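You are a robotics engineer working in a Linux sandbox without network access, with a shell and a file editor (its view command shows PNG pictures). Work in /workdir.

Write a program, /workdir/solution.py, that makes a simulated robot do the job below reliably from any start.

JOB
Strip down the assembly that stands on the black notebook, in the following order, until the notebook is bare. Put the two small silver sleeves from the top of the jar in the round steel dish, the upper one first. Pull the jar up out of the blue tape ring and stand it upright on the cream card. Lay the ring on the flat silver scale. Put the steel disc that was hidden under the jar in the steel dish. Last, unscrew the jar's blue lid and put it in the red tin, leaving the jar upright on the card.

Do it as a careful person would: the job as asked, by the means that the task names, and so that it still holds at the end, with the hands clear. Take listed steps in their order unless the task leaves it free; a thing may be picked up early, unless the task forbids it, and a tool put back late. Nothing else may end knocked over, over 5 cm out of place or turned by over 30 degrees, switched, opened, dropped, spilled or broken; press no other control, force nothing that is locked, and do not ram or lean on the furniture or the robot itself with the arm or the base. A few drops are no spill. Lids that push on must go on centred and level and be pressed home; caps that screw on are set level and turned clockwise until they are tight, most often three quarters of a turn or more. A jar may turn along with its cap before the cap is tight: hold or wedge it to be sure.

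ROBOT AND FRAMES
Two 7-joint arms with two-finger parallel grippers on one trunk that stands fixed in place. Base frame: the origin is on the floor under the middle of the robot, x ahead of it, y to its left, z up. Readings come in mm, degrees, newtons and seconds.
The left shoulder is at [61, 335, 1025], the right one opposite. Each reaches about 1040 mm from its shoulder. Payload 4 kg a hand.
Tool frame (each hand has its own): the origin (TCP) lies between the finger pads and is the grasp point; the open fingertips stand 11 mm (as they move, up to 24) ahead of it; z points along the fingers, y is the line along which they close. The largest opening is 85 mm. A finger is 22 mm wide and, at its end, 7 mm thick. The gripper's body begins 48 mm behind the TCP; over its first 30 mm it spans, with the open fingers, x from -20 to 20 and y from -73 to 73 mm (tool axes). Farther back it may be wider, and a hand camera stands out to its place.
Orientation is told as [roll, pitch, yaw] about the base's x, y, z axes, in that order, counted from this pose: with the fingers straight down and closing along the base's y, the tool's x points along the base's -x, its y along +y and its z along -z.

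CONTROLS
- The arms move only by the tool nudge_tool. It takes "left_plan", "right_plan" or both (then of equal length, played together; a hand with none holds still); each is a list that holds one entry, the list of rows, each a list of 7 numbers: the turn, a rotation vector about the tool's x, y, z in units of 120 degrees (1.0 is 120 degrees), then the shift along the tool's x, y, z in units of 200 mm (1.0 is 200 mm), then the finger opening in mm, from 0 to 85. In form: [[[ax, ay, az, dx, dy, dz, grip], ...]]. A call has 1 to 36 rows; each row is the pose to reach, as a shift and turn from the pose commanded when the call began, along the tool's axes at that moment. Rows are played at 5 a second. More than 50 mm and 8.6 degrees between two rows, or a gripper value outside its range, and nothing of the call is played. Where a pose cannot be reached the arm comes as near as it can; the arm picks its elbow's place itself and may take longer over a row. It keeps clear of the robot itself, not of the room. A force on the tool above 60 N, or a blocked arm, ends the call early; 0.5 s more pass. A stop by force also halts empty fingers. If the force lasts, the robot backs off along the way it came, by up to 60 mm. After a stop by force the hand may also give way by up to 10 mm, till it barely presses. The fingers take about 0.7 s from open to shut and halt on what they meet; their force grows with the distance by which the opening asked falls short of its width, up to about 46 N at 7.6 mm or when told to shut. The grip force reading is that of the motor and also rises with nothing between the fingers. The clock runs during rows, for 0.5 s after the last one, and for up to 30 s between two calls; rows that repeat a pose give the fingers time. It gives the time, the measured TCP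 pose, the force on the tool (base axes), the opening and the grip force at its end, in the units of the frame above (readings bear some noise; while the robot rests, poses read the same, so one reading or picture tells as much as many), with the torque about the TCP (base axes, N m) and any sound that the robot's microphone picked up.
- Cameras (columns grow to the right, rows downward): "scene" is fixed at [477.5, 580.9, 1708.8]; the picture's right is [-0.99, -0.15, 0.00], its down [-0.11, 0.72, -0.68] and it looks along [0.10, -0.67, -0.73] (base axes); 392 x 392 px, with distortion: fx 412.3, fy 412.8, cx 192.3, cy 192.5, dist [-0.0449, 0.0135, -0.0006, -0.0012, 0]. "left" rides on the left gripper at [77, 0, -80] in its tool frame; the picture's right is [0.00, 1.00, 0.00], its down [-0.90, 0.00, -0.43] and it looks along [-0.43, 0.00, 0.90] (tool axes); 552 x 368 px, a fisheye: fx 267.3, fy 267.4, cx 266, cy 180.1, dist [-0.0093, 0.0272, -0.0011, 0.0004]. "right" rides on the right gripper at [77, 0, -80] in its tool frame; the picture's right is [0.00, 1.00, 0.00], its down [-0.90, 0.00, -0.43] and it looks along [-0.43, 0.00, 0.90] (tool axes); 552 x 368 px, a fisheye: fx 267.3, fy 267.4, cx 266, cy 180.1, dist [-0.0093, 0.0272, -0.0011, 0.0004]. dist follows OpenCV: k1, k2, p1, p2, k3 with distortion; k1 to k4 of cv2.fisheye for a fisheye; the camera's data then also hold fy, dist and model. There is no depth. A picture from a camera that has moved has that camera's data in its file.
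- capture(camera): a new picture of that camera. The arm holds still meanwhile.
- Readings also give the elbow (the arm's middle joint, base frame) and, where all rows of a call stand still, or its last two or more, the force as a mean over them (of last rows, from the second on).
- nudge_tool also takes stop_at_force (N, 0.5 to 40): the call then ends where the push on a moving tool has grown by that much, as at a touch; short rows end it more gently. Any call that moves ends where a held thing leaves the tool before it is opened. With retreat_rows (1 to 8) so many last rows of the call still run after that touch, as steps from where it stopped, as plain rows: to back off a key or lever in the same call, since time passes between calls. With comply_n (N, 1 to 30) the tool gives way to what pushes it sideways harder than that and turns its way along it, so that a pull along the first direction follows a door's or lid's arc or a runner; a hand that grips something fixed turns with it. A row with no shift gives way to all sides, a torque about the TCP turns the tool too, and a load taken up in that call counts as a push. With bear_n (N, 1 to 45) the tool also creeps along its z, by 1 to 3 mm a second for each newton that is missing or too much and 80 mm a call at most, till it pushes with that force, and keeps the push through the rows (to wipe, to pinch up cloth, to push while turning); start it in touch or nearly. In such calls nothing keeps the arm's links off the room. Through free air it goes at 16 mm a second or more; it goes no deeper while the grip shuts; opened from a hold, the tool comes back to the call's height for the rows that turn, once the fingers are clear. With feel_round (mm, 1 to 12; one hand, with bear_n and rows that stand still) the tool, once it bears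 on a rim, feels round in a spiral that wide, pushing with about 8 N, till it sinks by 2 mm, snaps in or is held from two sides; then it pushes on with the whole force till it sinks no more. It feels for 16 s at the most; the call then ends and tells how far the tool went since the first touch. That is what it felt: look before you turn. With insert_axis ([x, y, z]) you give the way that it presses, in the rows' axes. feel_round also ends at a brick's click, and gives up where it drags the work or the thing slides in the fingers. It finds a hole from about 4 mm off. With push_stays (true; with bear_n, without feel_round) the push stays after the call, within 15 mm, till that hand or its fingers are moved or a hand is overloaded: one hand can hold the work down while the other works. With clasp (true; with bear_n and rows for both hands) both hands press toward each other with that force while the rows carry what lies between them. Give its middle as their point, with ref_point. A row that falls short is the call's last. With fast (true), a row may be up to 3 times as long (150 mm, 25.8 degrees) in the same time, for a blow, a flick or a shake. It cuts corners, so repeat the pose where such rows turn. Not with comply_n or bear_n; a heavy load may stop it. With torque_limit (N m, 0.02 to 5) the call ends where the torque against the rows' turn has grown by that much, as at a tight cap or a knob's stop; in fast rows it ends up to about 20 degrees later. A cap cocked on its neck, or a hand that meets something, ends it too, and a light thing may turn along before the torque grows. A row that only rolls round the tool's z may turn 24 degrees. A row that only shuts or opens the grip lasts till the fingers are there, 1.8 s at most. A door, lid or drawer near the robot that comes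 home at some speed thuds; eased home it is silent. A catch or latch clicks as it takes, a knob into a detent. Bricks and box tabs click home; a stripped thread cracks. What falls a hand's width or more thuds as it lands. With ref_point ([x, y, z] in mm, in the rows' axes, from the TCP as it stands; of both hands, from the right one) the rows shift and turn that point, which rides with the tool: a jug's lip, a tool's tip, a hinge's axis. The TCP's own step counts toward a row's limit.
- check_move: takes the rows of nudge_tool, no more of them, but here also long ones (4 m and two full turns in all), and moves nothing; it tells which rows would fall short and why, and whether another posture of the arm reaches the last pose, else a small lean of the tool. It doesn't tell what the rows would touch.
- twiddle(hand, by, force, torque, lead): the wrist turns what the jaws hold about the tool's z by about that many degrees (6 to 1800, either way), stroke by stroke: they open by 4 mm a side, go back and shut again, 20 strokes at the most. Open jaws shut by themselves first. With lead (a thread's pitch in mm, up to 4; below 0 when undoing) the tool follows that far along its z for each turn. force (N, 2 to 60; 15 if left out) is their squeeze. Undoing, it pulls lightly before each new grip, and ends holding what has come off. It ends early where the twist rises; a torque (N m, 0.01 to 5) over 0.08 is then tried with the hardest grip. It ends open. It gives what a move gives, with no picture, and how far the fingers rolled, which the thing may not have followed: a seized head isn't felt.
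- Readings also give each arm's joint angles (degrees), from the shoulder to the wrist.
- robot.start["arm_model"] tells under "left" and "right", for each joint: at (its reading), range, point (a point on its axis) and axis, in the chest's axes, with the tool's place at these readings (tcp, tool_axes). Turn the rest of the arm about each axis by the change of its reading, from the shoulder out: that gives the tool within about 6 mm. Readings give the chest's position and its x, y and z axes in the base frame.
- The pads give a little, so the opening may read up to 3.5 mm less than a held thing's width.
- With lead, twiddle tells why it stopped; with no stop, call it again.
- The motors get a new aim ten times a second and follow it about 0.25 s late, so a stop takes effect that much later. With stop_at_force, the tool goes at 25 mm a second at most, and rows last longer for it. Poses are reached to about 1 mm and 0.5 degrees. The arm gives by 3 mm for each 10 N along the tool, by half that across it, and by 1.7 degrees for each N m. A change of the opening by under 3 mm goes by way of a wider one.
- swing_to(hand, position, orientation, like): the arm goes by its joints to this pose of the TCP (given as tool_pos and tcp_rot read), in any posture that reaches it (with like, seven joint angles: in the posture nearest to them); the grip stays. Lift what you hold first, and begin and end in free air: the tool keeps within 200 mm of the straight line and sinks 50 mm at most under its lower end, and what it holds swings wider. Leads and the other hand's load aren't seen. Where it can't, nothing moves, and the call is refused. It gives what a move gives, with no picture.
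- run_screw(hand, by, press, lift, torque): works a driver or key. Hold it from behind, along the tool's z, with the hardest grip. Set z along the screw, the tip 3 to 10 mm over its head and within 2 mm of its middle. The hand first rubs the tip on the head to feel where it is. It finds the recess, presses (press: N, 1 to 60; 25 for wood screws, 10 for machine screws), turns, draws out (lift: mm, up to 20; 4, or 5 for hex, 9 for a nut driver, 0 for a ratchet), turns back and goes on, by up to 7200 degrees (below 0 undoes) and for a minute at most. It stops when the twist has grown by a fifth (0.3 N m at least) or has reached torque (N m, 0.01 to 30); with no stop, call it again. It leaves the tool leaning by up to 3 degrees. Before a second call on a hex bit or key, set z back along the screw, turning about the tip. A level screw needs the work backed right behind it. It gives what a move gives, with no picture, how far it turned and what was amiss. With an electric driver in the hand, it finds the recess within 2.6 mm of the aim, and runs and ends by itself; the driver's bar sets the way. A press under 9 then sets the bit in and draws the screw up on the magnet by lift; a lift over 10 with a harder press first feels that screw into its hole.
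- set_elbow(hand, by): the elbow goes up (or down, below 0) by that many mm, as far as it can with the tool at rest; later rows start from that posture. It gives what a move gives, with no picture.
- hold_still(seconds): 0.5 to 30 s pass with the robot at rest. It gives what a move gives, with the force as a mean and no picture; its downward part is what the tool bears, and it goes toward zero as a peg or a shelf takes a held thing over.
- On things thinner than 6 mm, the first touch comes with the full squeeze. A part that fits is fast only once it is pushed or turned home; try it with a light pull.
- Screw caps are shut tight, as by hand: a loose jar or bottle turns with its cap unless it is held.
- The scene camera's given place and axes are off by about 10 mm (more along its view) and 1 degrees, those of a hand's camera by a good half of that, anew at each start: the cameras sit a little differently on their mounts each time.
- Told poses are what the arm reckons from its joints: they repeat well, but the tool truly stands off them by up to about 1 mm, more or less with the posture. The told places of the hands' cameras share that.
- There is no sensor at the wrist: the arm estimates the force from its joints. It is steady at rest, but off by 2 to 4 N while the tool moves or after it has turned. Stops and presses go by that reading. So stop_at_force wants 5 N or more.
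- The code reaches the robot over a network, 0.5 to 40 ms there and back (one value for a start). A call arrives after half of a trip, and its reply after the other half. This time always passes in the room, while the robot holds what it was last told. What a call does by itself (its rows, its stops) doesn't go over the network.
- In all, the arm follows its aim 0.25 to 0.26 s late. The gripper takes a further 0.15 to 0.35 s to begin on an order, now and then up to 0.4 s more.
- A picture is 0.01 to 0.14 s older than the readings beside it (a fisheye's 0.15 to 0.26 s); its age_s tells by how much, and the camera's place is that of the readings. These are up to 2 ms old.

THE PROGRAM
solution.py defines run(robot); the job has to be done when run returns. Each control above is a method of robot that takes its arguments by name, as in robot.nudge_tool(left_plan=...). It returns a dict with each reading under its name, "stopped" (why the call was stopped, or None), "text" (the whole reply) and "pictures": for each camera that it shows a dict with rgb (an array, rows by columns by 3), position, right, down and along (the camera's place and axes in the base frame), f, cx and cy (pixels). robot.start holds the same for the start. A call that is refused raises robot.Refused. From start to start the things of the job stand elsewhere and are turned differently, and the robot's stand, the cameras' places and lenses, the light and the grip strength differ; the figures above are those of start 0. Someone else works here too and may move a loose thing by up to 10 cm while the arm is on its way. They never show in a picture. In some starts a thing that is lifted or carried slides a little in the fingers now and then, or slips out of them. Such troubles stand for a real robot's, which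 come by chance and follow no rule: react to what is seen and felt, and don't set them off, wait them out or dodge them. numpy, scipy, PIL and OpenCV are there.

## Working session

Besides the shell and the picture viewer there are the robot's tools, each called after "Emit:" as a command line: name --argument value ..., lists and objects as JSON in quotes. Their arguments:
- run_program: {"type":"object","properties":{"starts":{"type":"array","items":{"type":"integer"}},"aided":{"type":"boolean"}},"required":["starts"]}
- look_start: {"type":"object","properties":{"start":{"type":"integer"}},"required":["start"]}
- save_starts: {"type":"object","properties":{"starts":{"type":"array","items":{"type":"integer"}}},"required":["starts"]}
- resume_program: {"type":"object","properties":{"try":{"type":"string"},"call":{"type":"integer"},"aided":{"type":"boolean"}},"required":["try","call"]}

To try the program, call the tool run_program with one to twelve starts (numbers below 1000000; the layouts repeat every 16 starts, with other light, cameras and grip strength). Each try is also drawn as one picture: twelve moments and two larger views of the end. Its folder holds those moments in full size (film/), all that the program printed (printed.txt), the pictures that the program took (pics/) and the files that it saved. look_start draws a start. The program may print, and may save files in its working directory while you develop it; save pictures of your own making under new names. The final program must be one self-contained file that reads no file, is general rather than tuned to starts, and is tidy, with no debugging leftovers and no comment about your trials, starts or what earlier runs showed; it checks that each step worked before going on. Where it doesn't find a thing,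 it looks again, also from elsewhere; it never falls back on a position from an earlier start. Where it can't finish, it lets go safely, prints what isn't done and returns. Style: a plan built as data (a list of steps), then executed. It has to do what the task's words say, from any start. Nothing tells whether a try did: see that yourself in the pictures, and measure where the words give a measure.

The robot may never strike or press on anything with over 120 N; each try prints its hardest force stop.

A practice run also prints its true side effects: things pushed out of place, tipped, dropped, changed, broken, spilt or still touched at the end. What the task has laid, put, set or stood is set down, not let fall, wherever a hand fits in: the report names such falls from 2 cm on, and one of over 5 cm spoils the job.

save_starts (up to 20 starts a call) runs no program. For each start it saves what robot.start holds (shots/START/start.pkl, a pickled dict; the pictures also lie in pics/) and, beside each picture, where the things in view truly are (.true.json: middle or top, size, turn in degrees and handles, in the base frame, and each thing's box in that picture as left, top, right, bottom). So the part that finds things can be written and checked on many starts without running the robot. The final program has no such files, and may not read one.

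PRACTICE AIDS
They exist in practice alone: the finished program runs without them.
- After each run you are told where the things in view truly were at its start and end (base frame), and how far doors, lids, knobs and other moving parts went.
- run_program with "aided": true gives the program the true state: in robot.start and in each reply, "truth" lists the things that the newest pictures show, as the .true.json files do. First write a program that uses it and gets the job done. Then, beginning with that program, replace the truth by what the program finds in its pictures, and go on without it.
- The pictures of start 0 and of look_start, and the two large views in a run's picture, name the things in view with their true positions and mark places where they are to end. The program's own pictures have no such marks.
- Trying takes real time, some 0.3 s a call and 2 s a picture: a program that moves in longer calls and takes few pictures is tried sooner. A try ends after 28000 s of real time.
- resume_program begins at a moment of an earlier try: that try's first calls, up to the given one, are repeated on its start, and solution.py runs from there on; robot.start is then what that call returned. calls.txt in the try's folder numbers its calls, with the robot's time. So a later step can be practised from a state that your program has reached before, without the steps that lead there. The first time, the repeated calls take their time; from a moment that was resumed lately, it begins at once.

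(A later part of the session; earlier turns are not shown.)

```bash
cd /workdir && ls && wc -l src/* && cat build.sh && cat src/a_head.py src/b_things.py
```

```text
__pycache__
build.sh
dev
m1.png
m2.png
m_scene.png
pics
runs
shots
solution.py
src
start0
summ.py
  124 src/a_head.py
  189 src/b_things.py
  177 src/c_view.py
  120 src/d_hand.py
  489 src/e_job.py
   77 src/z_wrap.py
 1176 total
cd /workdir && cat src/[a-e]_*.py > dev/main.py && if [ "$1" = final ]; then cp dev/main.py solution.py; else cat dev/main.py src/z_wrap.py > solution.py; fi
"""Strip down the assembly on the notebook: sleeves, jar, tape ring, disc, and last the jar's lid.

The things are found by their outlines in the hand cameras' pictures. The job is the list PLAN at
the end of this file. Lengths are in mm, angles in degrees, places in the robot's base frame.
"""
from copy import copy
from dataclasses import dataclass, replace
from typing import Callable

import cv2
import numpy as np
from scipy.ndimage import maximum_filter1d
from scipy.optimize import least_squares
from scipy.spatial.transform import Rotation

BENCH = 900.0                           # height of the bench top
UP = np.array([0.0, 0.0, 1.0])
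PAD = 11.0                              # half the width of a finger
OPEN = 85.0
LENS = np.array([77.0, 0.0, -80.0])     # a hand camera's place and line of sight, in tool axes
SIGHT = np.array([-0.43, 0.0, 0.90])
TRIES = 4


class Trouble(Exception):
    """A step cannot go on as planned."""


# ---------------------------------------------------------------------------------------- geometry

def way(heading):
    return np.array([np.cos(np.radians(heading)), np.sin(np.radians(heading)), 0.0])


def bearing(v):
    return float(np.degrees(np.arctan2(v[1], v[0])))


def at(xy, z):
    return np.array([xy[0], xy[1], z], float)


def gap(a, b):
    return float(np.hypot(a[0] - b[0], a[1] - b[1]))


def spun(points, yaw):
    c, s, _ = way(yaw)
    return points @ np.array([[c, s], [-s, c]])


def lifted(points, z):
    return np.concatenate([points, np.full((*points.shape[:-1], 1), float(z))], -1)


def block(*spans):
    """A coarse grid of points that fills a box."""
    ticks = [np.linspace(a, b, int(np.ceil(abs(b - a) / 25)) + 1) for a, b in spans]
    return np.stack(np.meshgrid(*ticks), -1).reshape(-1, 3)


def drum(middle, radius, heights):
    """Rings of points round an upright axis."""
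    return np.array([at(middle, z) + radius * way(a) for z in heights for a in range(0, 360, 20)])


class Pose:
    """A place of the TCP. The camera side faces the heading; the fingers lean that way by the tilt."""

    def __init__(self, p, heading, tilt):
        self.p, self.heading, self.tilt = np.array(p, float), float(heading), float(tilt)
        cos, sin, _ = way(tilt)
        x, z = way(heading) * cos + UP * sin, way(heading) * sin - UP * cos
        self.axes = np.column_stack([x, way(heading - 90), z])

    def __add__(self, shift):
        return Pose(self.p + shift, self.heading, self.tilt)

    def moved(self, up=0.0, back=0.0):
        return self + (UP * up - way(self.heading) * back)

    def toward(self, other, part):
        return Pose(self.p + part * (other.p - self.p), self.heading + part * (other.heading - self.heading),
                    self.tilt + part * (other.tilt - self.tilt))

    def line_to(self, other, step, turn):
        """The poses after this one on the straight way to the other, at most a step and a turn apart."""
        swing = np.hypot(other.heading - self.heading, other.tilt - self.tilt)
        count = max(1, int(np.ceil(max(np.linalg.norm(other.p - self.p) / step, swing / turn))))
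        return [self.toward(other, k / count) for k in range(1, count + 1)]

    def carry(self, points):
        return self.p + points @ self.axes.T

    def lowest_tip(self, opening):
        return self.carry(np.array([-PAD, 0, tip_lead(opening)]))[2]


def aimed(local, point, heading, tilt):
    """The pose that brings a point given in tool axes to a point in the room."""
    pose = Pose(point, heading, tilt)
    return pose + -(pose.axes @ local)


def tip_lead(opening):
    """How far the fingertips, which swing on an arc, stand ahead of the TCP."""
    return 11 + 0.94 * (np.sqrt(57.15 ** 2 - (opening / 2 - 5) ** 2) - 43.1)


def finger_parts(opening):
    """The pads and links of both fingers as convex bodies, in tool axes."""
    side, tip = opening / 2, tip_lead(opening)
    knuckle = block((-13, 13), (side - 2, side + 17), (tip - 39, tip - 39))
    pad = np.vstack([knuckle, block((-13, 13), (side - 2, side + 9), (tip - 15, tip + 2))])
    link = np.vstack([knuckle, block((-8, 8), (side + 34, side + 34), (tip - 46, tip - 46)),
                      block((-20, 20), (5, 50), (-55, -55)), block((-8, 8), (76, 76), (-62, -62))])
    return [part * [1, sign, 1] for part in (pad, link) for sign in (1, -1)]


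HAND_BODY = np.vstack([block((-53, 20), (-15, 15), (-120, -83)), block((60, 101), (-15, 15), (-105, -78)),
                       block((38, 87), (-50, 50), (-170, -142)), drum((0, 0), 38, (-100, -125)),
                       drum((0, 0), 46, range(-330, -149, 30))])


# ------------------------------------------------------------------------------------------ things

class Outline:
    """A circle or a rectangle with round corners. Shade is 1 if it is darker inside, -1 if lighter."""

    def __init__(self, length, width=None, corner=0.0, shade=0):
        self.round, self.shade = width is None, shade
        self.half = np.array([length, width or length]) / 2
        self.corner = length / 2 if self.round else corner
        if self.round:
            self.normals = np.array([way(a)[:2] for a in range(-45, 315, 3)])
            self.points = self.normals * self.corner
        else:
            self.normals = np.repeat([way(a)[:2] for a in (0, 90, 180, 270)], 30, axis=0)
            along = spun(self.normals, 90) * np.tile(np.linspace(-1, 1, 30), 4)[:, None]
            self.points = self.normals * self.half + along * (self.half - corner)
        self.size = np.linalg.norm(self.points, axis=1).max()
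        self.yaws = [0.0] if self.round else np.arange(0.0, 180.0, 3.0)

    def outside(self, points):
        """How far points, given in the outline's own axes, lie outside it."""
        beyond = np.abs(points) - (self.half - self.corner)
        return np.linalg.norm(np.maximum(beyond, 0), axis=-1) + np.minimum(beyond.max(-1), 0) - self.corner


@dataclass(frozen=True)
class Grip:
    width: float            # of the thing between the pads
    depth: float            # of the fingertips under the thing's top
    wide: float             # opening to come down round it
    loose: float            # opening to let it go
    tilt: float             # least tilt of the hand
    short: float            # how far short of a goal the camera sees the goal past the held thing
    ahead: float = 0.0      # of the thing's middle from the middle of the pads
    aside: float = 0.0      # of the pads from the thing's middle
    dip: float = np.inf     # how far the fingertips fit into a vessel beside the thing


@dataclass(frozen=True)
class Kind:
    outline: Outline        # of the top face
    height: float
    looks: Callable         # whether the colours of its face, its middle and its surroundings fit
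    inset: float = 0.85     # where the face's colour is read, as a part of the outline
    grip: Grip = None
    hollow: float = 0.0     # depth of a vessel
    floor: Outline = None   # of a vessel whose rim shows more than one edge
    hole: float = 0.0       # radius of a ring's hole
    bulge: float = 0.0      # by how much the body stands out past the top face

    def grasp(self, top, heading, tilt):
        """The pose that grips the thing, with the fingers' lower corners just clear of its support."""
        grip, lean = self.grip, np.sin(np.radians(tilt))
        ahead = min(grip.ahead, self.height / 2 / lean - PAD)
        depth = min(grip.depth, self.height - 1.3 - (PAD + ahead) * lean)
        return aimed([ahead, grip.aside, tip_lead(grip.width)], top - UP * depth, heading, tilt)


def grey(colour):
    return colour.max() < 1.45 * colour.min()


def blue(face, middle, around):
    return face[2] > 1.3 * face[0]


def red(face, middle, around):
    return face[0] > 1.7 * face[1]


def black(face, middle, around):
    return face.mean() < 0.75 * around.mean()


def cream(face, middle, around):
    return face.mean() > 0.95 and grey(face)


def silver(face, middle, around):
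    return face.mean() > 0.45 and grey(face)


def steel(face, middle, around):
    return grey(face)


def steel_on_bench(face, middle, around):
    return grey(face) and around.mean() > 0.55


def bored(face, middle, around):
    return grey(face) and middle.mean() < 0.85 * face.mean()


SLEEVE = Kind(Outline(21.2), 20, bored, 0.65, Grip(22, 12, 50, 28, tilt=12, short=25))
OPEN_JAR = Kind(Outline(50), 88, lambda *colours: True, 0.7, Grip(64, 49, OPEN, OPEN, tilt=12, short=70, ahead=-3), bulge=7)
KINDS = {
    "notebook": Kind(Outline(210, 155, 6, shade=1), 13, black),
    "scale": Kind(Outline(218, 168, 18), 18, silver, 0.8),
    "card": Kind(Outline(105, 74, 3, shade=-1), 0.3, cream, 0.9),
    "dish": Kind(Outline(89), 35, steel_on_bench, 0.8, hollow=31, floor=Outline(73.7)),
    "tin": Kind(Outline(89), 35, red, 0.8, hollow=31),
    "ring": Kind(Outline(112), 25, blue, 0.87, Grip(19, 18, 30, 30, tilt=20, short=55, aside=47.5), hole=38),
    "disc": Kind(Outline(44), 12, steel, 0.7, Grip(44, 12, 62, 47, tilt=15, short=45, ahead=5.5)),
    "jar": Kind(Outline(54), 91, blue, 0.7, Grip(64, 52, OPEN, OPEN, tilt=12, short=70, ahead=-3), bulge=5),
    "lid": Kind(Outline(54), 15, blue, 0.7, Grip(54, 6, 64, 57.5, tilt=12, short=50, ahead=-4, dip=7.5)),
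    "lower sleeve": SLEEVE,
    "upper sleeve": SLEEVE,
}
FURNISHINGS = ("notebook", "scale", "card", "dish", "tin")
STACK = ("disc", "jar", "lower sleeve", "upper sleeve")
SLEEVES = STACK[2:]


@dataclass(frozen=True)
class Place:
    """Where a thing stands."""
    kind: Kind
    top: np.ndarray         # middle of its top face
    yaw: float = 0.0
    quality: float = 0.0    # of the sighting, up to 1
    view: "View" = None     # the picture that showed it
    ray: np.ndarray = None  # the way to it in that camera's axes

    def revised(self):
        """The same sighting under the camera's present mount."""
        line = self.view.axes @ self.ray
        return replace(self, top=self.view.origin + line * (self.top[2] - self.view.origin[2]) / line[2])

    @property
    def base(self):
        return self.top[2] - self.kind.height

    @property
    def surface(self):
        """The height at which it bears other things."""
        return self.top[2] - self.kind.hollow

    def edge(self, scale=1.0):
        return lifted(self.top[:2] + spun(self.kind.outline.points * scale, self.yaw), self.top[2])

    def outside(self, points):
        return self.kind.outline.outside(spun(points[..., :2] - self.top[:2], -self.yaw)) - self.kind.bulge

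    def body(self):
        return drum(self.top, self.kind.outline.size + self.kind.bulge + 1, (self.base, self.top[2]))


class Bench(dict):
    """The places of the things that are not in a hand, by name."""

    def others(self, *names):
        return [place for name, place in self.items() if name not in names]

    def contents(self, goal):
        return [name for name, place in self.items() if name not in FURNISHINGS
                and self[goal].outside(place.top) < 0 and abs(place.base - self[goal].surface) < 3]

    def stacked(self, point):
        """The things whose middles lie on one upright line with the point."""
        return [name for name, place in self.items() if gap(place.top, point) < 20]

    def ground(self, point, *without):
        """The height of whatever would bear a thing at this point."""
        return max([BENCH] + [place.surface for place in self.others(*without)
                              if place.outside(point) < 0 and gap(place.top, point) >= place.kind.hole])

    def room(self):
        """How far ahead the air is sure to be free: as far as things stand on the bench."""
        return max([700.0] + [self[name].edge()[:, 0].max() + 5 for name in FURNISHINGS if name in self])

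    def lift_needed(self, points, margin, *without):
        """How far the points have to rise to clear all things by the margin."""
        lift = BENCH + margin - points[:, 2].min()
        for place in self.others(*without):
            over = points[place.outside(points) < margin, 2]
            lift = max(lift, place.top[2] + margin - over.min(initial=np.inf))
        return max(lift, 0.0)

    def shift(self, name, found):
        """Note a new sighting; what is stacked with the thing has moved along with it."""
        old = self[name]
        if abs(old.top[2] - found.top[2]) < 1:
            for other, place in self.items():
                if other not in FURNISHINGS and gap(place.top, old.top) < 32:
                    self[other] = replace(place, top=place.top + found.top - old.top)
        self[name] = found
```

```bash
cd /workdir && cat src/c_view.py src/d_hand.py
```

```text
# ------------------------------------------------------------------------------------------ seeing

class View:
    """A hand camera's picture, in which outlines are sought on level planes."""
    FAINT = 2.5             # slope of an edge that counts half, in grey levels a pixel
    LEAST_SEEN = 0.6        # an outline of which less is in sight counts for less

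    def __init__(self, picture, mount, hidden):
        self.lens, self.rgb = picture, picture["rgb"].astype(np.float32)
        self.remount(mount)
        v, u = np.indices(self.rgb.shape[:2])
        self.clear = np.pad(np.hypot(u - picture["cx"], v - picture["cy"])[3:-3, 3:-3] < 0.52 * u.shape[1], 3)
        self.clear = self.clear.astype(np.uint8)
        self.clear = self.masked(hidden)
        colours = self.rgb[self.clear > 0]
        self.white = np.median(colours[colours.min(1) >= np.percentile(colours.min(1), 55)], axis=0)

    def remount(self, mount):
        """Correct the camera's told place by a shift and a turn in its own axes."""
        told = np.column_stack([self.lens[name] for name in ("right", "down", "along")])
        self.origin = self.lens["position"] + told @ mount[:3]
        self.axes = told @ Rotation.from_rotvec(mount[3:], degrees=True).as_matrix()

    def masked(self, bodies):
        clear = self.clear.copy()
        for body in bodies:
            cv2.fillConvexPoly(clear, cv2.convexHull(self.pixels(body).round().astype(np.int32)), 0)
        return clear

    def past(self, bodies):
        """The same view, leaving out what these bodies hide."""
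        view = copy(self)
        view.clear = self.masked(bodies)
        return view

    def pixels(self, points):
        lens, q = self.lens, (points - self.origin) @ self.axes
        side = np.hypot(q[..., 0], q[..., 1]) + 1e-9
        angle = np.minimum(np.arctan2(side, q[..., 2]), 1.6)
        bent = angle * np.polyval([*lens["dist"][::-1], 1.0], angle ** 2) / side
        return (q[..., :2] * bent[..., None] * [lens["f"], lens["fy"]] + [lens["cx"], lens["cy"]]).astype(np.float32)

    def sample(self, points):
        """The colours at a sheet of points, and which of the points are in sight."""
        uv = self.pixels(points)
        return (cv2.remap(self.rgb, uv, None, cv2.INTER_CUBIC, borderMode=cv2.BORDER_REPLICATE),
                cv2.remap(self.clear, uv, None, cv2.INTER_NEAREST) > 0)

    def grain(self, point):
        return np.linalg.norm(point - self.origin) / self.lens["f"]

    def tint(self, points, percentile=50):
        """The colour along some points, as parts of the bench's colour."""
        colours, seen = self.sample(points[None])
        return np.percentile(colours[seen], percentile, axis=0) / self.white if seen.any() else np.zeros(3)

    def search(self, outline, near, span):
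        """The likeliest places, turns and scores of an outline on the level of near, within span of it."""
        cell = 1.15 * self.grain((at(self.origin, near[2]) + near) / 2)
        cell = cell if outline.round else max(cell, outline.size / 45)
        half = int(outline.size / cell) + 2
        nx, ny = (int(s / cell) + half + 1 for s in np.broadcast_to(span, 2))
        grid = np.stack(np.mgrid[-nx:nx + 1, -ny:ny + 1], -1) * cell + near[:2]
        image, seen = self.sample(lifted(grid, near[2]))
        image = cv2.GaussianBlur(image, (0, 0), 0.8)
        gx, gy = (cv2.Sobel(image, cv2.CV_32F, *order, scale=1 / 8) for order in ((0, 1), (1, 0)))
        if outline.shade:
            a, b = gx.mean(2) * outline.shade, gy.mean(2) * outline.shade
            weight = seen / np.sqrt(a * a + b * b + self.FAINT ** 2)
        else:
            a, b = (gx * gx - gy * gy).mean(2), (2 * gx * gy).mean(2)
            weight = seen / ((gx * gx + gy * gy).mean(2) + self.FAINT ** 2)
        fields = [field.astype(np.float32) for field in (a * weight, b * weight, seen)]
        scores = []
        for yaw in outline.yaws:
            i, j = (spun(outline.points, yaw) / cell + half).round().astype(int).T
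            u, v = spun(outline.normals, yaw).T
            sums = []
            for field, part in zip(fields, (u, v, 1.0) if outline.shade else (u * u - v * v, 2 * u * v, 1.0)):
                kernel = np.zeros((2 * half + 1, 2 * half + 1), np.float32)
                np.add.at(kernel, (i, j), part / len(i))
                sums.append(cv2.filter2D(field, -1, kernel)[half:-half, half:-half])
            scores.append((sums[0] + sums[1]) / np.maximum(sums[2], self.LEAST_SEEN))
        best, turn, grid = np.max(scores, 0), np.argmax(scores, 0), grid[half:-half, half:-half]
        for _ in range(5):
            peak = np.unravel_index(best.argmax(), best.shape)
            if best[peak] < 0.2:
                break
            yield at(grid[peak], near[2]), outline.yaws[turn[peak]], float(best[peak])
            best[np.linalg.norm(grid - grid[peak], axis=-1) < max(0.3 * outline.size, 5)] = -1

    def slopes(self, outline, top, yaw, swell, steps):
        """How the picture changes across and along an outline at some steps off it, and what of it is in sight."""
        points, normals = spun(outline.points + swell * outline.normals, yaw), spun(outline.normals, yaw)
        probes, cell = top[:2] + points[:, None] + normals[:, None] * steps[:, None], self.grain(top)
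        across, along = normals[:, None] * cell, spun(normals, 90)[:, None] * cell
        patch = [[self.sample(lifted(probes + i * across + j * along, top[2])) for j in (-1, 0, 1)] for i in (-1, 0, 1)]
        colours, seen = (np.array([[probe[k] for probe in row] for row in patch]) for k in (0, 1))
        return (colours[2] - colours[0]).mean(0) / 2, (colours[:, 2] - colours[:, 0]).mean(0) / 2, seen.all((0, 1, 3))

    def refine(self, outline, top, yaw):
        """Fit an outline to the nearby edges: its place, its turn and its excess size."""
        cell, swell = self.grain(top), 0.0
        for reach in (3.5, 2.5, 2.0) if outline.round else (6.0, 3.0, 2.0):
            steps = np.arange(-reach, reach + 0.01, 0.25) * cell
            slope, _, seen = self.slopes(outline, top, yaw, swell, steps)
            slope = slope.mean(2) * outline.shade if outline.shade else np.sqrt((slope ** 2).mean(2))
            peak = slope.argmax(1)
            trust = seen * (peak > 0) * (peak < len(steps) - 1) * np.clip(slope.max(1) / self.FAINT - 0.5, 0, 1)
            lever = (spun(outline.points, 90) * outline.normals).sum(1)
            model = np.column_stack([spun(outline.normals, yaw), np.radians(lever), np.ones(len(lever))])
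            prior, change = np.diag([0.05, 0.05, 0.01, 1.0]), np.zeros(4)
            for width in (reach, 1.0, 0.6, 0.4, 0.4):
                weight = trust / (1 + ((steps[peak] - model @ change) / (width * cell)) ** 2)
                change = np.linalg.solve(model.T @ (model * weight[:, None]) + prior,
                                         model.T @ (weight * steps[peak]) - prior[3] * swell)
            top, yaw, swell = top + at(change, 0), yaw + change[2], swell + change[3]
        return top, yaw, swell

    def rate(self, outline, top, yaw, swell):
        """How well edges run along an outline, on the whole and on its worst side, up to 1."""
        across, along, seen = self.slopes(outline, top, yaw, swell, np.array([-0.75, 0, 0.75]) * self.grain(top))
        if outline.shade:
            across = np.maximum(across * outline.shade, 0)
        across, along = (across ** 2).mean(2), (along ** 2).mean(2)
        hits = (((across - 3 * along) / (across + 3 * along + self.FAINT ** 2)).max(1).clip(0) * seen).reshape(4, -1).sum(1)
        shown = seen.reshape(4, -1).sum(1)
        whole = hits.sum() / max(shown.sum(), self.LEAST_SEEN * len(seen))
        return (2 * whole + min((hit / count for hit, count in zip(hits, shown) if count > 12), default=0.0)) / 3

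    def find(self, kind, near, span, least=0.57):
        """The sightings of a kind of thing whose top is on the level of near, the best first."""
        found = []
        for top, yaw, score in self.search(kind.outline, near, span):
            top, yaw, swell = self.refine(kind.outline, top, yaw)
            quality = (score + 2 * self.rate(kind.outline, top, yaw, swell)) / 3
            if quality < least or abs(swell) > 2 + 0.02 * kind.outline.size:
                continue
            if kind.floor:
                floor = self.refine(kind.floor, top - UP * kind.hollow, 0.0)
                top = at(floor[0], top[2]) if gap(floor[0], top) < 3.5 and self.rate(kind.floor, *floor) > 0.3 else top
            place = Place(kind, top, yaw, quality, self, (top - self.origin) @ self.axes)
            if kind.looks(self.tint(place.edge(kind.inset)), self.tint(place.edge(0.18), 15), self.tint(place.edge(1.2))):
                found.append(place)
        return sorted(found, key=lambda place: -place.quality)

    def sweep(self, kind, level, sideways=380, least=0.57):
        """The sightings on a level anywhere across the depth of the bench."""
        return self.find(kind, at((670, self.origin[1]), level), (230, sideways), least)


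def fit_mount(views, tracks):
    """The camera's mount that makes the sightings of each landmark meet, and how far they still miss."""
    def misses(mount):
        for view in views:
            view.remount(mount)
        parts = [mount[:3] / 6, mount[3:] / 0.6]
        for track in tracks:
            points = np.array([place.revised().top[:2] for place in track])
            blur = np.array([0.3 + place.ray @ place.ray / (place.view.origin[2] - place.top[2]) / 600 for place in track])
            parts.append(((points - np.average(points, 0, blur ** -2)) / blur[:, None]).ravel())
        return np.concatenate(parts)

    mount = least_squares(misses, np.zeros(6), loss="soft_l1").x
    return mount, float(np.median(np.abs(misses(mount)[6:])))


def agreed(sightings, tolerance):
    """The sighting that other pictures bear out best, if they do."""
    def support(place):
        close = sorted((other for other in sightings if gap(other.top, place.top) < tolerance), key=lambda other: other.quality)
        return sum({other.view: other.quality for other in close}.values())

    best = max(sightings, key=lambda place: support(place) + place.quality, default=None)
    return best if best and support(best) > 1.0 else None


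# ------------------------------------------------------------------------------------------ moving

@dataclass(frozen=True)
class Load:
    """A thing in the fingers."""
    name: str
    source: Place
    grasp: Pose
    body: np.ndarray        # in tool axes


class Hand:
    """One arm with its gripper and camera."""

    def __init__(self, robot, side):
        self.robot, self.side, self.reply = robot, side, robot.start
        self.sign = 1 if side == "left" else -1
        model = robot.start["arm_model"][side]
        joints = np.array(model["point"])
        self.shoulder = np.array(robot.start["chest position"]) + joints[1]
        self.upper, self.fore = np.linalg.norm(joints[3] - joints[1]), np.linalg.norm(joints[5] - joints[3])
        self.length = np.linalg.norm(model["tcp"] - joints[5])
        self.aim = self.measured()
        self.pose = Pose(self.aim[0], -self.sign * (-self.sign * bearing(self.aim[1][:, 0]) % 360), 0)
        self.rest = Pose([600, 400 * self.sign, 1150], 0, 27)
        self.opening, self.load, self.mount, self.view = OPEN, None, np.zeros(6), None

    @property
    def width(self):
        return self.reply[f"{self.side}_grip_width"]

    def measured(self):
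        turn = Rotation.from_euler("xyz", self.reply[f"{self.side}_tcp_rot"], degrees=True).as_matrix()
        return np.array(self.reply[f"{self.side}_tool_pos"], float), turn @ np.diag([-1.0, 1.0, -1.0])

    def radial(self, point):
        return bearing(point - self.shoulder)

    def facing(self, heading, point):
        """The same heading, counted from the arm's own direction to the point."""
        return self.radial(point) + (heading - self.radial(point) + 180) % 360 - 180

    def reaches(self, pose):
        """Whether the arm is long enough and the wrist bends far enough for the pose."""
        wrist = pose.p - self.length * pose.axes[:, 2] - self.shoulder
        span = np.linalg.norm(wrist)
        if not 270 < span < self.upper + self.fore - 12 or abs(pose.heading - self.radial(pose.p)) > 135:
            return False
        dip = np.arcsin(wrist[2] / span) - np.arccos((span ** 2 + self.fore ** 2 - self.upper ** 2) / (2 * span * self.fore))
        forearm = way(bearing(wrist)) * np.cos(dip) + UP * np.sin(dip)
        return forearm @ pose.axes[:, 2] > np.cos(np.radians(110))

    def within_reach(self, pose):
        """The pose, drawn toward the shoulder as far as is needed to reach it."""
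        nearer = (pose + -way(self.radial(pose.p)) * back for back in range(0, 300, 10))
        return next(filter(self.reaches, nearer), pose)

    def parts(self, opening):
        return finger_parts(opening) + ([self.load.body] if self.load else [])

    def play(self, poses, **options):
        """Run one call of rows and tell whether the hand arrived."""
        origin, frame = self.aim
        rows = [[*(Rotation.from_matrix(frame.T @ pose.axes).as_rotvec(degrees=True) / 120).tolist(),
                 *(frame.T @ (pose.p - origin) / 200).tolist(), float(self.opening)] for pose in poses]
        self.reply = self.robot.nudge_tool(**{f"{self.side}_plan": [rows]}, **options)
        (p, axes), last = self.measured(), poses[-1]
        off = Rotation.from_matrix(last.axes.T @ axes).as_rotvec()
        arrived = not self.reply["stopped"] and np.linalg.norm(p - last.p) < 6 and np.linalg.norm(off) < 0.06
        if arrived:
            # A little of the reading goes into the aim, so that rounding does not add up.
            self.aim = last.p + (p - last.p) / 4, last.axes @ Rotation.from_rotvec(off / 4).as_matrix()
            self.pose = last
        else:
            near = min([self.pose, *poses], key=lambda q: np.linalg.norm(q.p - p) + 100 * np.linalg.norm(q.axes - axes))
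            self.aim, self.pose = (p, axes), Pose(p, near.heading, near.tilt)
        if self.load and not arrived:
            self.reply = {**self.robot.hold_still(seconds=0.7), "stopped": self.reply["stopped"]}
        if self.load and not self.holds():
            raise Trouble(f"the {self.load.name} slipped out of the fingers")
        return arrived

    def holds(self):
        return self.width > 0.6 * self.load.source.kind.grip.width

    def go(self, *stops, step=35.0, **options):
        poses = [self.pose]
        for stop in stops:
            poses += poses[-1].line_to(stop, step, 7.5)
        return all(self.play(poses[i:i + 36], **options) for i in range(1, len(poses), 36))

    def move(self, *stops, **options):
        if not self.go(*stops, **options):
            raise Trouble(f"the {self.side} hand did not get through ({self.reply['stopped'] or 'out of reach'})")

    def feel(self, pose, step=5.0, force=8):
        """Go toward a pose until the hand touches something, and tell how much of the way is left."""
        self.go(pose, step=step, stop_at_force=force)
        return np.linalg.norm(self.pose.p - pose.p)

    def fingers(self, opening):
        self.opening = opening
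        self.play([self.pose] * 2)
        return self.width

    def squeeze(self, width):
        if abs(self.fingers(0) - width) > 4:
            raise Trouble(f"the {self.side} hand closed to {self.width:.0f} mm, not {width:.0f} mm")

    def hold(self, name, place):
        self.load = Load(name, place, self.pose, (place.body() - self.pose.p) @ self.pose.axes)

    def look(self):
        self.reply = self.robot.hold_still(seconds=0.5)
        picture = self.robot.capture(camera=self.side)["pictures"][self.side]
        p, axes = self.measured()
        self.view = View(picture, self.mount, [p + part @ axes.T for part in self.parts(self.width)])
        return self.view
```

```bash
cd /workdir && cat src/e_job.py
```

```text
# ------------------------------------------------------------------------------------------ the job

LOOKOUTS = ((600, 150, 1150), (600, 400, 1150), (560, 270, 1190), (630, 520, 1130), (660, 140, 1130), (520, 430, 1160))
ORBIT = ((0, 25, 80), (-50, 30, 0), (0, 38, 0), (50, 30, 0), (0, 18, 0), (0, 25, -80))     # turn, tilt, sidestep
CLEARANCE = 14.0            # kept above things on the way
NOOK = 26.8                 # a sleeve at the dish's wall stands this far from the middle
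NOOK_ANGLE = 54.0           # between two sleeves side by side at the wall
DISC_SHIFT = 11.5           # the disc lies this far from the dish's middle, away from the sleeves
PAN_SHIFT = 18.0            # the scale's pan lies this far behind its middle


def cheapest(options):
    """The choice of least cost among (cost, choice) pairs, with its cost."""
    return min(options, key=lambda option: option[0])


class Job:
    def __init__(self, robot):
        self.robot, self.bench = robot, Bench()
        self.hands = Hand(robot, "left"), Hand(robot, "right")

    # Postures and ways

    def strain(self, hand, poses, opening, *without):
        """How far the hand would stick into things, or out of the free room, at these poses."""
        if not all(map(hand.reaches, poses)):
            return np.inf
        shape = np.vstack([HAND_BODY, *finger_parts(opening)])
        points = np.vstack([pose.carry(shape) for pose in poses])
        return max(points[:, 0].max() - self.bench.room(), 0) + self.bench.lift_needed(points, 3, *without)

    def posture(self, hand, kind, top, heading, tilt, firmness, *without):
        """The best pose that grips a thing at this top, near the given heading, with its cost."""
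        def cost(pose):
            above = pose.moved(up=max(kind.grip.depth, 30) + CLEARANCE)
            if not hand.reaches(above.moved(back=-8)):
                return np.inf
            return firmness * abs(pose.heading - heading) + 2 * self.strain(hand, [pose, above], kind.grip.wide, *without)

        return cheapest((cost(pose), pose) for pose in (kind.grasp(top, heading + turn, tilt) for turn in range(-90, 91, 15)))

    def vantage(self, hand, point, distance=165.0, heading=None):
        """A pose from which the camera looks at a point."""
        heading = hand.radial(point) if heading is None else heading
        poses = [aimed(LENS + SIGHT * distance, point, heading, tilt) for tilt in range(25, 56, 5)]
        return hand.within_reach(min(poses, key=lambda pose: pose.tilt + 2 * self.strain(hand, [pose], OPEN)))

    def travel(self, hand, goal, opening=None):
        """Go to a pose, or as near above it as is clear, along a low way that clears all things."""
        hand.opening = opening or hand.opening
        shape = np.vstack([HAND_BODY, *hand.parts(max(hand.width, hand.opening))])
        line = [hand.pose, *hand.pose.line_to(goal, 30, 7.4)]
        heights = [pose.p[2] + self.bench.lift_needed(pose.carry(shape), CLEARANCE) for pose in line]
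        raised = zip([*line, goal], [*maximum_filter1d(heights, 3), heights[-1]])
        hand.move(*(pose.moved(up=height - pose.p[2]) for pose, height in raised))

    def park(self, hand):
        if hand.pose.p.tolist() != hand.rest.p.tolist():
            self.travel(hand, hand.rest, OPEN)

    def hand_for(self, goal):
        """The hand on the goal's side of the notebook; the other one gets out of its way."""
        hand, other = self.hands if self.bench[goal].top[1] > self.bench["notebook"].top[1] else self.hands[::-1]
        self.park(other)
        return hand

    # Finding things

    def unfold(self):
        for hand in self.hands:
            hand.move(Pose([430, 300 * hand.sign, 1180], -90 * hand.sign, 0), hand.rest)

    def scout(self, names, find, tolerance):
        """Take pictures from one lookout after another, until several agree on each of the things."""
        sightings = {name: [] for name in names}
        for x, y, z in LOOKOUTS:
            for hand in self.hands:
                self.travel(hand, Pose([x, y * hand.sign, z], 0, 27))
                view = hand.look()
                for name in names:
                    sightings[name] += find(view, name)
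            places = {name: agreed(sightings[name], tolerance) for name in names}
            if all(places.values()):
                return self.bench.update(places)
        raise Trouble("cannot find the " + ", ".join(name for name in names if not places[name]))

    def find_assembly(self):
        """Find the ring. The cameras' heights are not known well yet, so it is sought on three levels."""
        level = BENCH + KINDS["notebook"].height + KINDS["ring"].height

        def find(view, name):
            return [place for error in (-17, 0, 17) for place in view.sweep(KINDS[name], level + error, least=0.42)]

        self.scout(["ring"], find, 50)
        self.stack_up(at(self.bench["ring"].top, level))

    def stack_up(self, top):
        """Note the ring with this top, and the things that stand on each other inside it."""
        self.bench["ring"] = Place(KINDS["ring"], top)
        level = self.bench["ring"].base
        for name in STACK:
            level += KINDS[name].height
            self.bench[name] = Place(KINDS[name], at(top, level))

    def calibrate(self):
        """Find the assembly, and learn from pictures taken round it how each camera sits on its mount."""
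        self.find_assembly()
        for hand, other in (self.hands[::-1], self.hands):
            self.park(other)
            middle, views = self.bench["jar"].top, []
            for turn, tilt, sidestep in ORBIT:
                pose = aimed(LENS + SIGHT * 210 + [0, sidestep * hand.sign, 0], middle, hand.radial(middle) + turn, tilt)
                self.travel(hand, hand.within_reach(pose))
                views.append(hand.look())
            for names in (["upper sleeve"], ["upper sleeve", "ring"]):
                tracks = [[found for view in views for found in view.find(place.kind, place.top, 50, least=0.5)[:1]]
                          for place in map(self.bench.get, names)]
                hand.mount, miss = fit_mount(views, tracks) if min(map(len, tracks)) > 3 else (np.zeros(6), np.inf)
            if miss > 0.6:
                raise Trouble(f"the {hand.side} camera's pictures of the assembly do not agree")
            self.stack_up(np.median([place.revised().top for place in tracks[1]], axis=0))

    def find_goals(self):
        def find(view, name):
            found = view.sweep(KINDS[name], BENCH + KINDS[name].height)
            return [place for place in found if (gap(place.top, self.bench["ring"].top) < 70) == (name == "notebook")]

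        self.scout(FURNISHINGS, find, 12)

    def distinct(self, name, sightings):
        """The sightings that are not of another thing whose place is known."""
        twins = [place for place in self.bench.others(name) if place.kind is self.bench[name].kind]
        return [found for found in sightings if all(np.linalg.norm(found.top - twin.top) > 14 for twin in twins)]

    def sight(self, view, name):
        """The thing in this picture, on the level and in the neighbourhood where it is believed to be."""
        believed = self.bench[name]
        if not believed.kind.hollow:
            view = view.past([self.bench[other].body() for other in self.bench.contents(name)])
        found = self.distinct(name, [place for span in (12, 130) for place in view.find(believed.kind, believed.top, span)])
        return max(found, key=lambda place: place.quality - min(gap(place.top, believed.top), 30) / 200, default=None)

    def seek(self, hand, name):
        """Look for a thing from higher up and from either side, on whatever may bear it."""
        kind, (x, y, _) = self.bench[name].kind, self.bench[name].top
        levels = {BENCH} if name in FURNISHINGS else {BENCH, *(round(place.surface) for place in self.bench.others(name))}
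        for sidestep in (0, 150, -150, 320, -320):
            side = hand.sign * np.clip(hand.sign * (y + sidestep), -180, 540)
            lookout = Pose([np.clip(x - 40, 520, self.bench.room() - 120), side, 1120], 0, hand.pose.tilt if hand.load else 27)
            self.travel(hand, hand.within_reach(lookout))
            view = hand.look()
            found = [place for level in levels for place in view.sweep(kind, level + kind.height, 250)
                     if name in FURNISHINGS or abs(self.bench.ground(place.top, name) - level) < 1]
            if found := self.distinct(name, found):
                return max(found, key=lambda place: place.quality - gap(place.top, (x, y)) / 1000)
        raise Trouble(f"cannot find the {name}")

    def locate(self, hand, name, stand=None):
        """Look at a thing from close by, following it if it has moved."""
        for _ in range(TRIES):
            believed = self.bench[name]
            self.travel(hand, stand() if stand else self.vantage(hand, believed.top), None if hand.load else OPEN)
            found = self.sight(hand.look(), name) or self.seek(hand, name)
            self.bench.shift(name, found)
            if np.linalg.norm(found.top - believed.top) < 12:
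                return
        raise Trouble(f"cannot make sure where the {name} is")

    def arrived(self, name, goal):
        if name not in self.bench.contents(goal):
            return False
        return self.bench[goal].kind.hollow > 0 or gap(self.bench[name].top, self.spot(name, goal)) < 14

    def check(self, hand, name, goal):
        """See that a thing is in or on its goal."""
        distance = max(165, 2.0 * self.bench[goal].kind.outline.size)
        self.locate(hand, goal, lambda: self.vantage(hand, self.bench[name].top, distance))
        for other in [other for other in self.bench.contents(goal) if other != name] + [name]:
            if found := self.sight(hand.view, other):
                self.bench[other] = found
            elif other == name:
                self.locate(hand, name)
        if not self.arrived(name, goal):
            raise Trouble(f"the {name} is not in its place")

    # Taking things and putting them down

    def crowding(self, name, goal):
        """The heading from what else lies in the goal toward the goal's middle, if anything does."""
        tops = [self.bench[other].top for other in self.bench.contents(goal) if other != name]
        return bearing(self.bench[goal].top - np.mean(tops, 0)) if tops else None

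    def spot(self, name, goal):
        """The point on the goal's surface where a thing is to stand."""
        place, away = self.bench[goal], self.crowding(name, goal)
        point = at(place.top, place.surface)
        if goal == "scale":
            return point + way((place.yaw + 90) % 180 - 90) * PAN_SHIFT
        return point + way(away) * DISC_SHIFT if name == "disc" and away is not None else point

    def landing(self, hand, name, kind, goal, tilt):
        """The pose that sets a thing down on its goal, with its cost."""
        top, away = self.spot(name, goal) + UP * kind.height, self.crowding(name, goal)
        heading, firmness = (hand.radial(top), 0.5) if away is None else (hand.facing(away, top), 3.0)
        return self.posture(hand, kind, top, heading, tilt, firmness, name, goal, *self.bench.contents(goal))

    def grasp_for(self, hand, name, place, goal, heading=None):
        """The grasp of least tilt with which the hand can both take a thing and set it down."""
        heading, firmness = (hand.radial(place.top), 0.5) if heading is None else (heading, 100.0)
        options = []
        for tilt in np.arange(place.kind.grip.tilt, 46, 2.5):
            cost, pose = self.posture(hand, place.kind, place.top, heading, tilt, firmness, *self.bench.stacked(place.top))
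            options.append((tilt + cost + self.landing(hand, name, place.kind, goal, tilt)[0], pose))
        cost, pose = cheapest(options)
        if cost == np.inf:
            raise Trouble(f"the {name} or the {goal} is out of reach")
        return pose

    def take(self, hand, name, goal):
        place = self.bench[name]
        grip, pose = place.kind.grip, self.grasp_for(hand, name, place, goal)
        self.travel(hand, pose.moved(up=grip.depth + CLEARANCE), grip.wide)
        if hand.feel(pose) > 3:
            raise Trouble(f"the fingers met something above the {name}")
        hand.squeeze(grip.width)
        hand.hold(name, self.bench.pop(name))
        hand.move(hand.pose.moved(up=16), step=6)

    @staticmethod
    def lower(hand, pose):
        """Lower the load until it rests, and tell how far above the expected pose that was."""
        early = hand.feel(pose.moved(up=8), step=6, force=7) + 8
        for _ in range(3):
            hand.feel(pose.moved(up=-20), step=1.5, force=5)
            early, before = hand.pose.p[2] - pose.p[2], early
            # A touch that comes early counts only if it comes again at the same height.
            if early < 2 or before != 8 and early > before - 2:
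                break
        return early

    def release(self, hand, top):
        """Let the load go where it rests with this top, and draw the fingers up clear of it."""
        name, kind = hand.load.name, hand.load.source.kind
        hand.load, self.bench[name] = None, Place(kind, top)
        hand.fingers(kind.grip.loose)
        if (sunk := top[2] + 3 - hand.pose.lowest_tip(kind.grip.loose)) > 0:
            hand.move(hand.pose.moved(up=sunk), step=7)
        else:
            # Narrowing the fingers frees them from a vessel's rim and shows that the load has left them.
            hand.opening = kind.grip.width - 10
            hand.move(*[hand.pose.moved(up=4)] * 5)
            if hand.width > kind.grip.width - 5:
                hand.fingers(kind.grip.wide)
        hand.move(hand.pose.moved(up=25), step=12)

    def put(self, hand, name, goal):
        kind, tilt = hand.load.source.kind, hand.pose.tilt

        def landing():
            cost, pose = self.landing(hand, name, kind, goal, tilt)
            if cost == np.inf:
                raise Trouble(f"the {goal} is out of reach")
            return pose

        self.locate(hand, goal, lambda: landing().moved(up=60, back=kind.grip.short))
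        place, planned = self.bench[goal], landing()
        hover = place.top[2] - kind.grip.dip - planned.lowest_tip(kind.grip.width)
        for ahead, aside in ((0, 0), (3, 0), (-3, 0), (0, 3), (0, -3)):
            shift = way(planned.heading) * ahead + way(planned.heading + 90) * aside
            pose = planned + shift
            self.travel(hand, pose.moved(up=place.kind.hollow + CLEARANCE))
            early = hand.feel(pose.moved(up=hover), step=3, force=6) if hover > 0 else self.lower(hand, pose)
            if early < min(kind.grip.depth, 15):
                return self.release(hand, self.spot(name, goal) + shift + UP * kind.height)
        raise Trouble(f"something is in the way of the {name}")

    def transfer(self, name, goal):
        """Bring a thing to its goal, unless it is there."""
        hand = self.hand_for(goal)
        if not hand.load and not self.arrived(name, goal):
            self.locate(hand, name)
            if not self.arrived(name, goal):
                self.take(hand, name, goal)
        if hand.load:
            self.put(hand, name, goal)
        self.check(hand, name, goal)

    # Making room in the dish

    def shove(self, hand, name, goal, heading):
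        """The poses between which the shut fingers draw a sleeve to the wall against a heading, with their cost."""
        sleeve = self.bench[name].top
        nook = at(self.bench[goal].top, sleeve[2]) - way(heading) * NOOK
        heading, options = hand.facing(bearing(sleeve - nook), sleeve), []
        for tilt in np.arange(10, 46, 2.5):
            start, end = (aimed([-PAD, 0, tip_lead(0)], edge + way(heading) * np.tan(np.radians(tilt)) * depth - UP * depth, heading, tilt)
                          for edge, depth in ((sleeve + way(heading) * 13.5, 7.5), (nook + way(heading) * 9.3, 4.5)))
            strain = self.strain(hand, [start.moved(up=35), start, end], 0, goal, *self.bench.contents(goal))
            options.append((tilt + 2 * strain, (start, end, nook)))
        return cheapest(options)

    def nook_heading(self, hand, name, goal):
        """From where a sleeve is drawn to the wall: both sleeves are to stand side by side on the near side."""
        def cost(heading):
            return self.shove(hand, name, goal, heading)[0]

        def beside(heading):
            return cheapest((cost(heading + turn), heading + turn) for turn in (-NOOK_ANGLE, NOOK_ANGLE))

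        middle, sleeve, taken = self.bench[goal].top, self.bench[name].top, self.crowding(name, goal)
        if gap(sleeve, middle) > 14:
            return bearing(middle - sleeve)
        if taken is not None:
            return beside(taken)[1]
        headings = hand.radial(middle) + np.array([27, -27, 18, -18, 36, -36, 9, -9, 45, -45])
        return min(headings, key=lambda heading: 1.1 * cost(heading) + beside(heading)[0])

    def stow(self, name, goal):
        """Slide a sleeve to the dish's wall, so that the disc has room to lie flat."""
        hand = self.hand_for(goal)
        for _ in range(3):
            if not self.arrived(name, goal):
                self.transfer(name, goal)
            cost, (start, end, nook) = self.shove(hand, name, goal, self.nook_heading(hand, name, goal))
            if gap(self.bench[name].top, self.bench[goal].top) > NOOK - 2.5 or cost == np.inf:
                return
            hand.opening = 0
            self.travel(hand, start.moved(up=35))
            if hand.feel(start, force=6) < 3:
                hand.feel(end, step=3, force=12)
                self.bench[name] = replace(self.bench[name], top=nook)
            hand.move(hand.pose.moved(back=-5), hand.pose.moved(up=32, back=-5), step=12)
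            self.check(hand, name, goal)

    # Unscrewing

    def plan_strokes(self, holder, turner, jar):
        """The holder's pose round the jar, and the tilt and the headings between which the turner works."""
        options = []
        for turn in range(10, 71, 5):
            heading = holder.radial(jar.top) - holder.sign * turn
            clasp = aimed([0, 0, tip_lead(64)], at(jar.top, jar.base + 44) + way(heading) * 8, heading, 72)
            strain = self.strain(holder, [clasp, clasp + clasp.axes[:, 2] * -75], OPEN, "jar")
            for tilt in range(12, 37, 6):
                headings = [h for h in heading + holder.sign * 180 + np.arange(-45, 46, 5)
                            if turner.reaches(aimed([0, 0, tip_lead(54)], jar.top + UP * 20, h, tilt))]
                if len(headings) > 2 and abs(heading) <= 90:
                    cost = strain + abs(turn - 40) / 3 + tilt + 3600 / (headings[-1] - headings[0])
                    options.append((cost, (clasp, tilt, headings[0], headings[-1])))
        cost, plan = cheapest(options + [(np.inf, None)])
        if cost == np.inf:
            raise Trouble("both hands cannot reach the jar")
        return plan

    def unscrew(self, name, goal):
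        """Take the lid off the jar, which the other hand holds still, and keep it in the hand."""
        if self.bench[name].kind is OPEN_JAR:
            return
        turner = self.hand_for(goal)
        holder = next(hand for hand in self.hands if hand is not turner)
        self.locate(turner, name)
        jar = self.bench[name]
        clasp, tilt, first, last = self.plan_strokes(holder, turner, jar)
        behind = clasp.axes[:, 2] * -75

        def watch():
            return self.vantage(turner, self.bench[name].top, 200, first)

        self.travel(turner, watch())
        self.travel(holder, clasp + behind, OPEN)
        try:
            self.locate(turner, name, watch)
            if gap(self.bench[name].top, jar.top) > 6 or holder.feel(clasp, step=6) > 3:
                raise Trouble("the jar is no longer where it was")
            holder.squeeze(jar.kind.grip.width)
            self.locate(turner, name, watch)
            self.twist_off(turner, name, goal, tilt, first, last)
            holder.feel(holder.pose.moved(up=-5), step=1, force=5)
        except Trouble:
            if not turner.load:
                self.withdraw(turner)
            raise
        finally:
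            holder.fingers(OPEN)
            holder.move(clasp + behind, step=12)
            self.park(holder)

    def twist_off(self, hand, name, goal, tilt, first, last):
        jar, kind = self.bench[name], KINDS["lid"]

        def stroke(heading, turned):
            """The grip on the lid, which rises on its thread by 3 mm a turn."""
            return aimed([0, 0, tip_lead(kind.grip.width)], jar.top + UP * (min(turned, 480) / 120 - 10), heading, tilt)

        turned = 0.0
        self.travel(hand, stroke(first, 0).moved(up=28), kind.grip.wide)
        for target in (350, 530, 710, 890):
            if hand.feel(stroke(first, turned)) > 3:
                raise Trouble("the fingers met something above the lid")
            while turned < target:
                hand.squeeze(kind.grip.width)
                hand.move(*(stroke(h, turned + h - first) for h in np.linspace(first, last, 14)[1:]))
                turned += last - first
                hand.fingers(kind.grip.wide)
                hand.move(*(stroke(h, turned) for h in np.linspace(last, first, 14)[1:]))
            lid = Place(kind, jar.top + UP * 4)
            hand.move(self.grasp_for(hand, name, lid, goal, first), step=10)
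            hand.squeeze(kind.grip.width)
            if hand.feel(hand.pose.moved(up=14), step=2, force=6) < 1:
                self.bench[name] = Place(OPEN_JAR, at(jar.top, jar.base + OPEN_JAR.height))
                hand.hold("lid", replace(lid, top=lid.top + UP * 14))
                return hand.move(hand.pose.moved(up=15, back=15), step=8)
            hand.fingers(kind.grip.wide)
        raise Trouble("the lid does not come off")

    # Running the plan

    def withdraw(self, hand):
        """Get a hand empty and clear: what it still holds goes back where it came from."""
        load = hand.load
        if load and hand.holds():
            self.travel(hand, load.grasp.moved(up=CLEARANCE))
            self.lower(hand, load.grasp)
            self.release(hand, load.source.top)
        elif load:
            middle, kind = hand.pose.carry(load.body).mean(0), load.source.kind
            hand.load, self.bench[load.name] = None, Place(kind, at(middle, self.bench.ground(middle) + kind.height))
        elif hand.opening == 0 and hand.width > 5:
            hand.fingers(min(hand.width + 8, OPEN))
        if hand.pose.p[2] < 1080:
            hand.go(hand.within_reach(hand.pose.moved(up=60)), step=12)

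    def recover(self):
        for hand in self.hands:
            for _ in range(2):
                try:
                    self.withdraw(hand)
                    break
                except (Trouble, self.robot.Refused) as trouble:
                    print(f"Could not clear the {hand.side} hand: {trouble}")

    def rest(self):
        for hand in self.hands:
            self.park(hand)

    def carry_out(self, step):
        for _ in range(TRIES):
            try:
                step.action(self, *step.things)
                return True
            except (Trouble, self.robot.Refused) as trouble:
                print(f"While trying to {step.aim}: {trouble}")
                self.recover()
        return False


@dataclass(frozen=True)
class Step:
    aim: str
    action: Callable
    things: tuple = ()


PLAN = [
    Step("bring the hands over the bench", Job.unfold),
    Step("find the assembly", Job.calibrate),
    Step("find where its parts are to go", Job.find_goals),
    Step("put the upper sleeve in the dish", Job.transfer, ("upper sleeve", "dish")),
    Step("slide the upper sleeve aside", Job.stow, ("upper sleeve", "dish")),
    Step("put the lower sleeve in the dish", Job.transfer, ("lower sleeve", "dish")),
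    Step("slide the lower sleeve aside", Job.stow, ("lower sleeve", "dish")),
    Step("stand the jar on the card", Job.transfer, ("jar", "card")),
    Step("lay the ring on the scale", Job.transfer, ("ring", "scale")),
    Step("put the disc in the dish", Job.transfer, ("disc", "dish")),
    Step("unscrew the lid", Job.unscrew, ("jar", "tin")),
    Step("put the lid in the tin", Job.transfer, ("lid", "tin")),
    Step("leave the jar upright on the card", Job.transfer, ("jar", "card")),
    Step("draw the hands back", Job.rest),
]


def run(robot):
    job = Job(robot)
    for done, step in enumerate(PLAN):
        if not job.carry_out(step):
            job.carry_out(PLAN[-1])
            print("Not done: " + "; ".join(step.aim for step in PLAN[done:-1] or PLAN[-1:]))
            return
    print("The job is done.")
```

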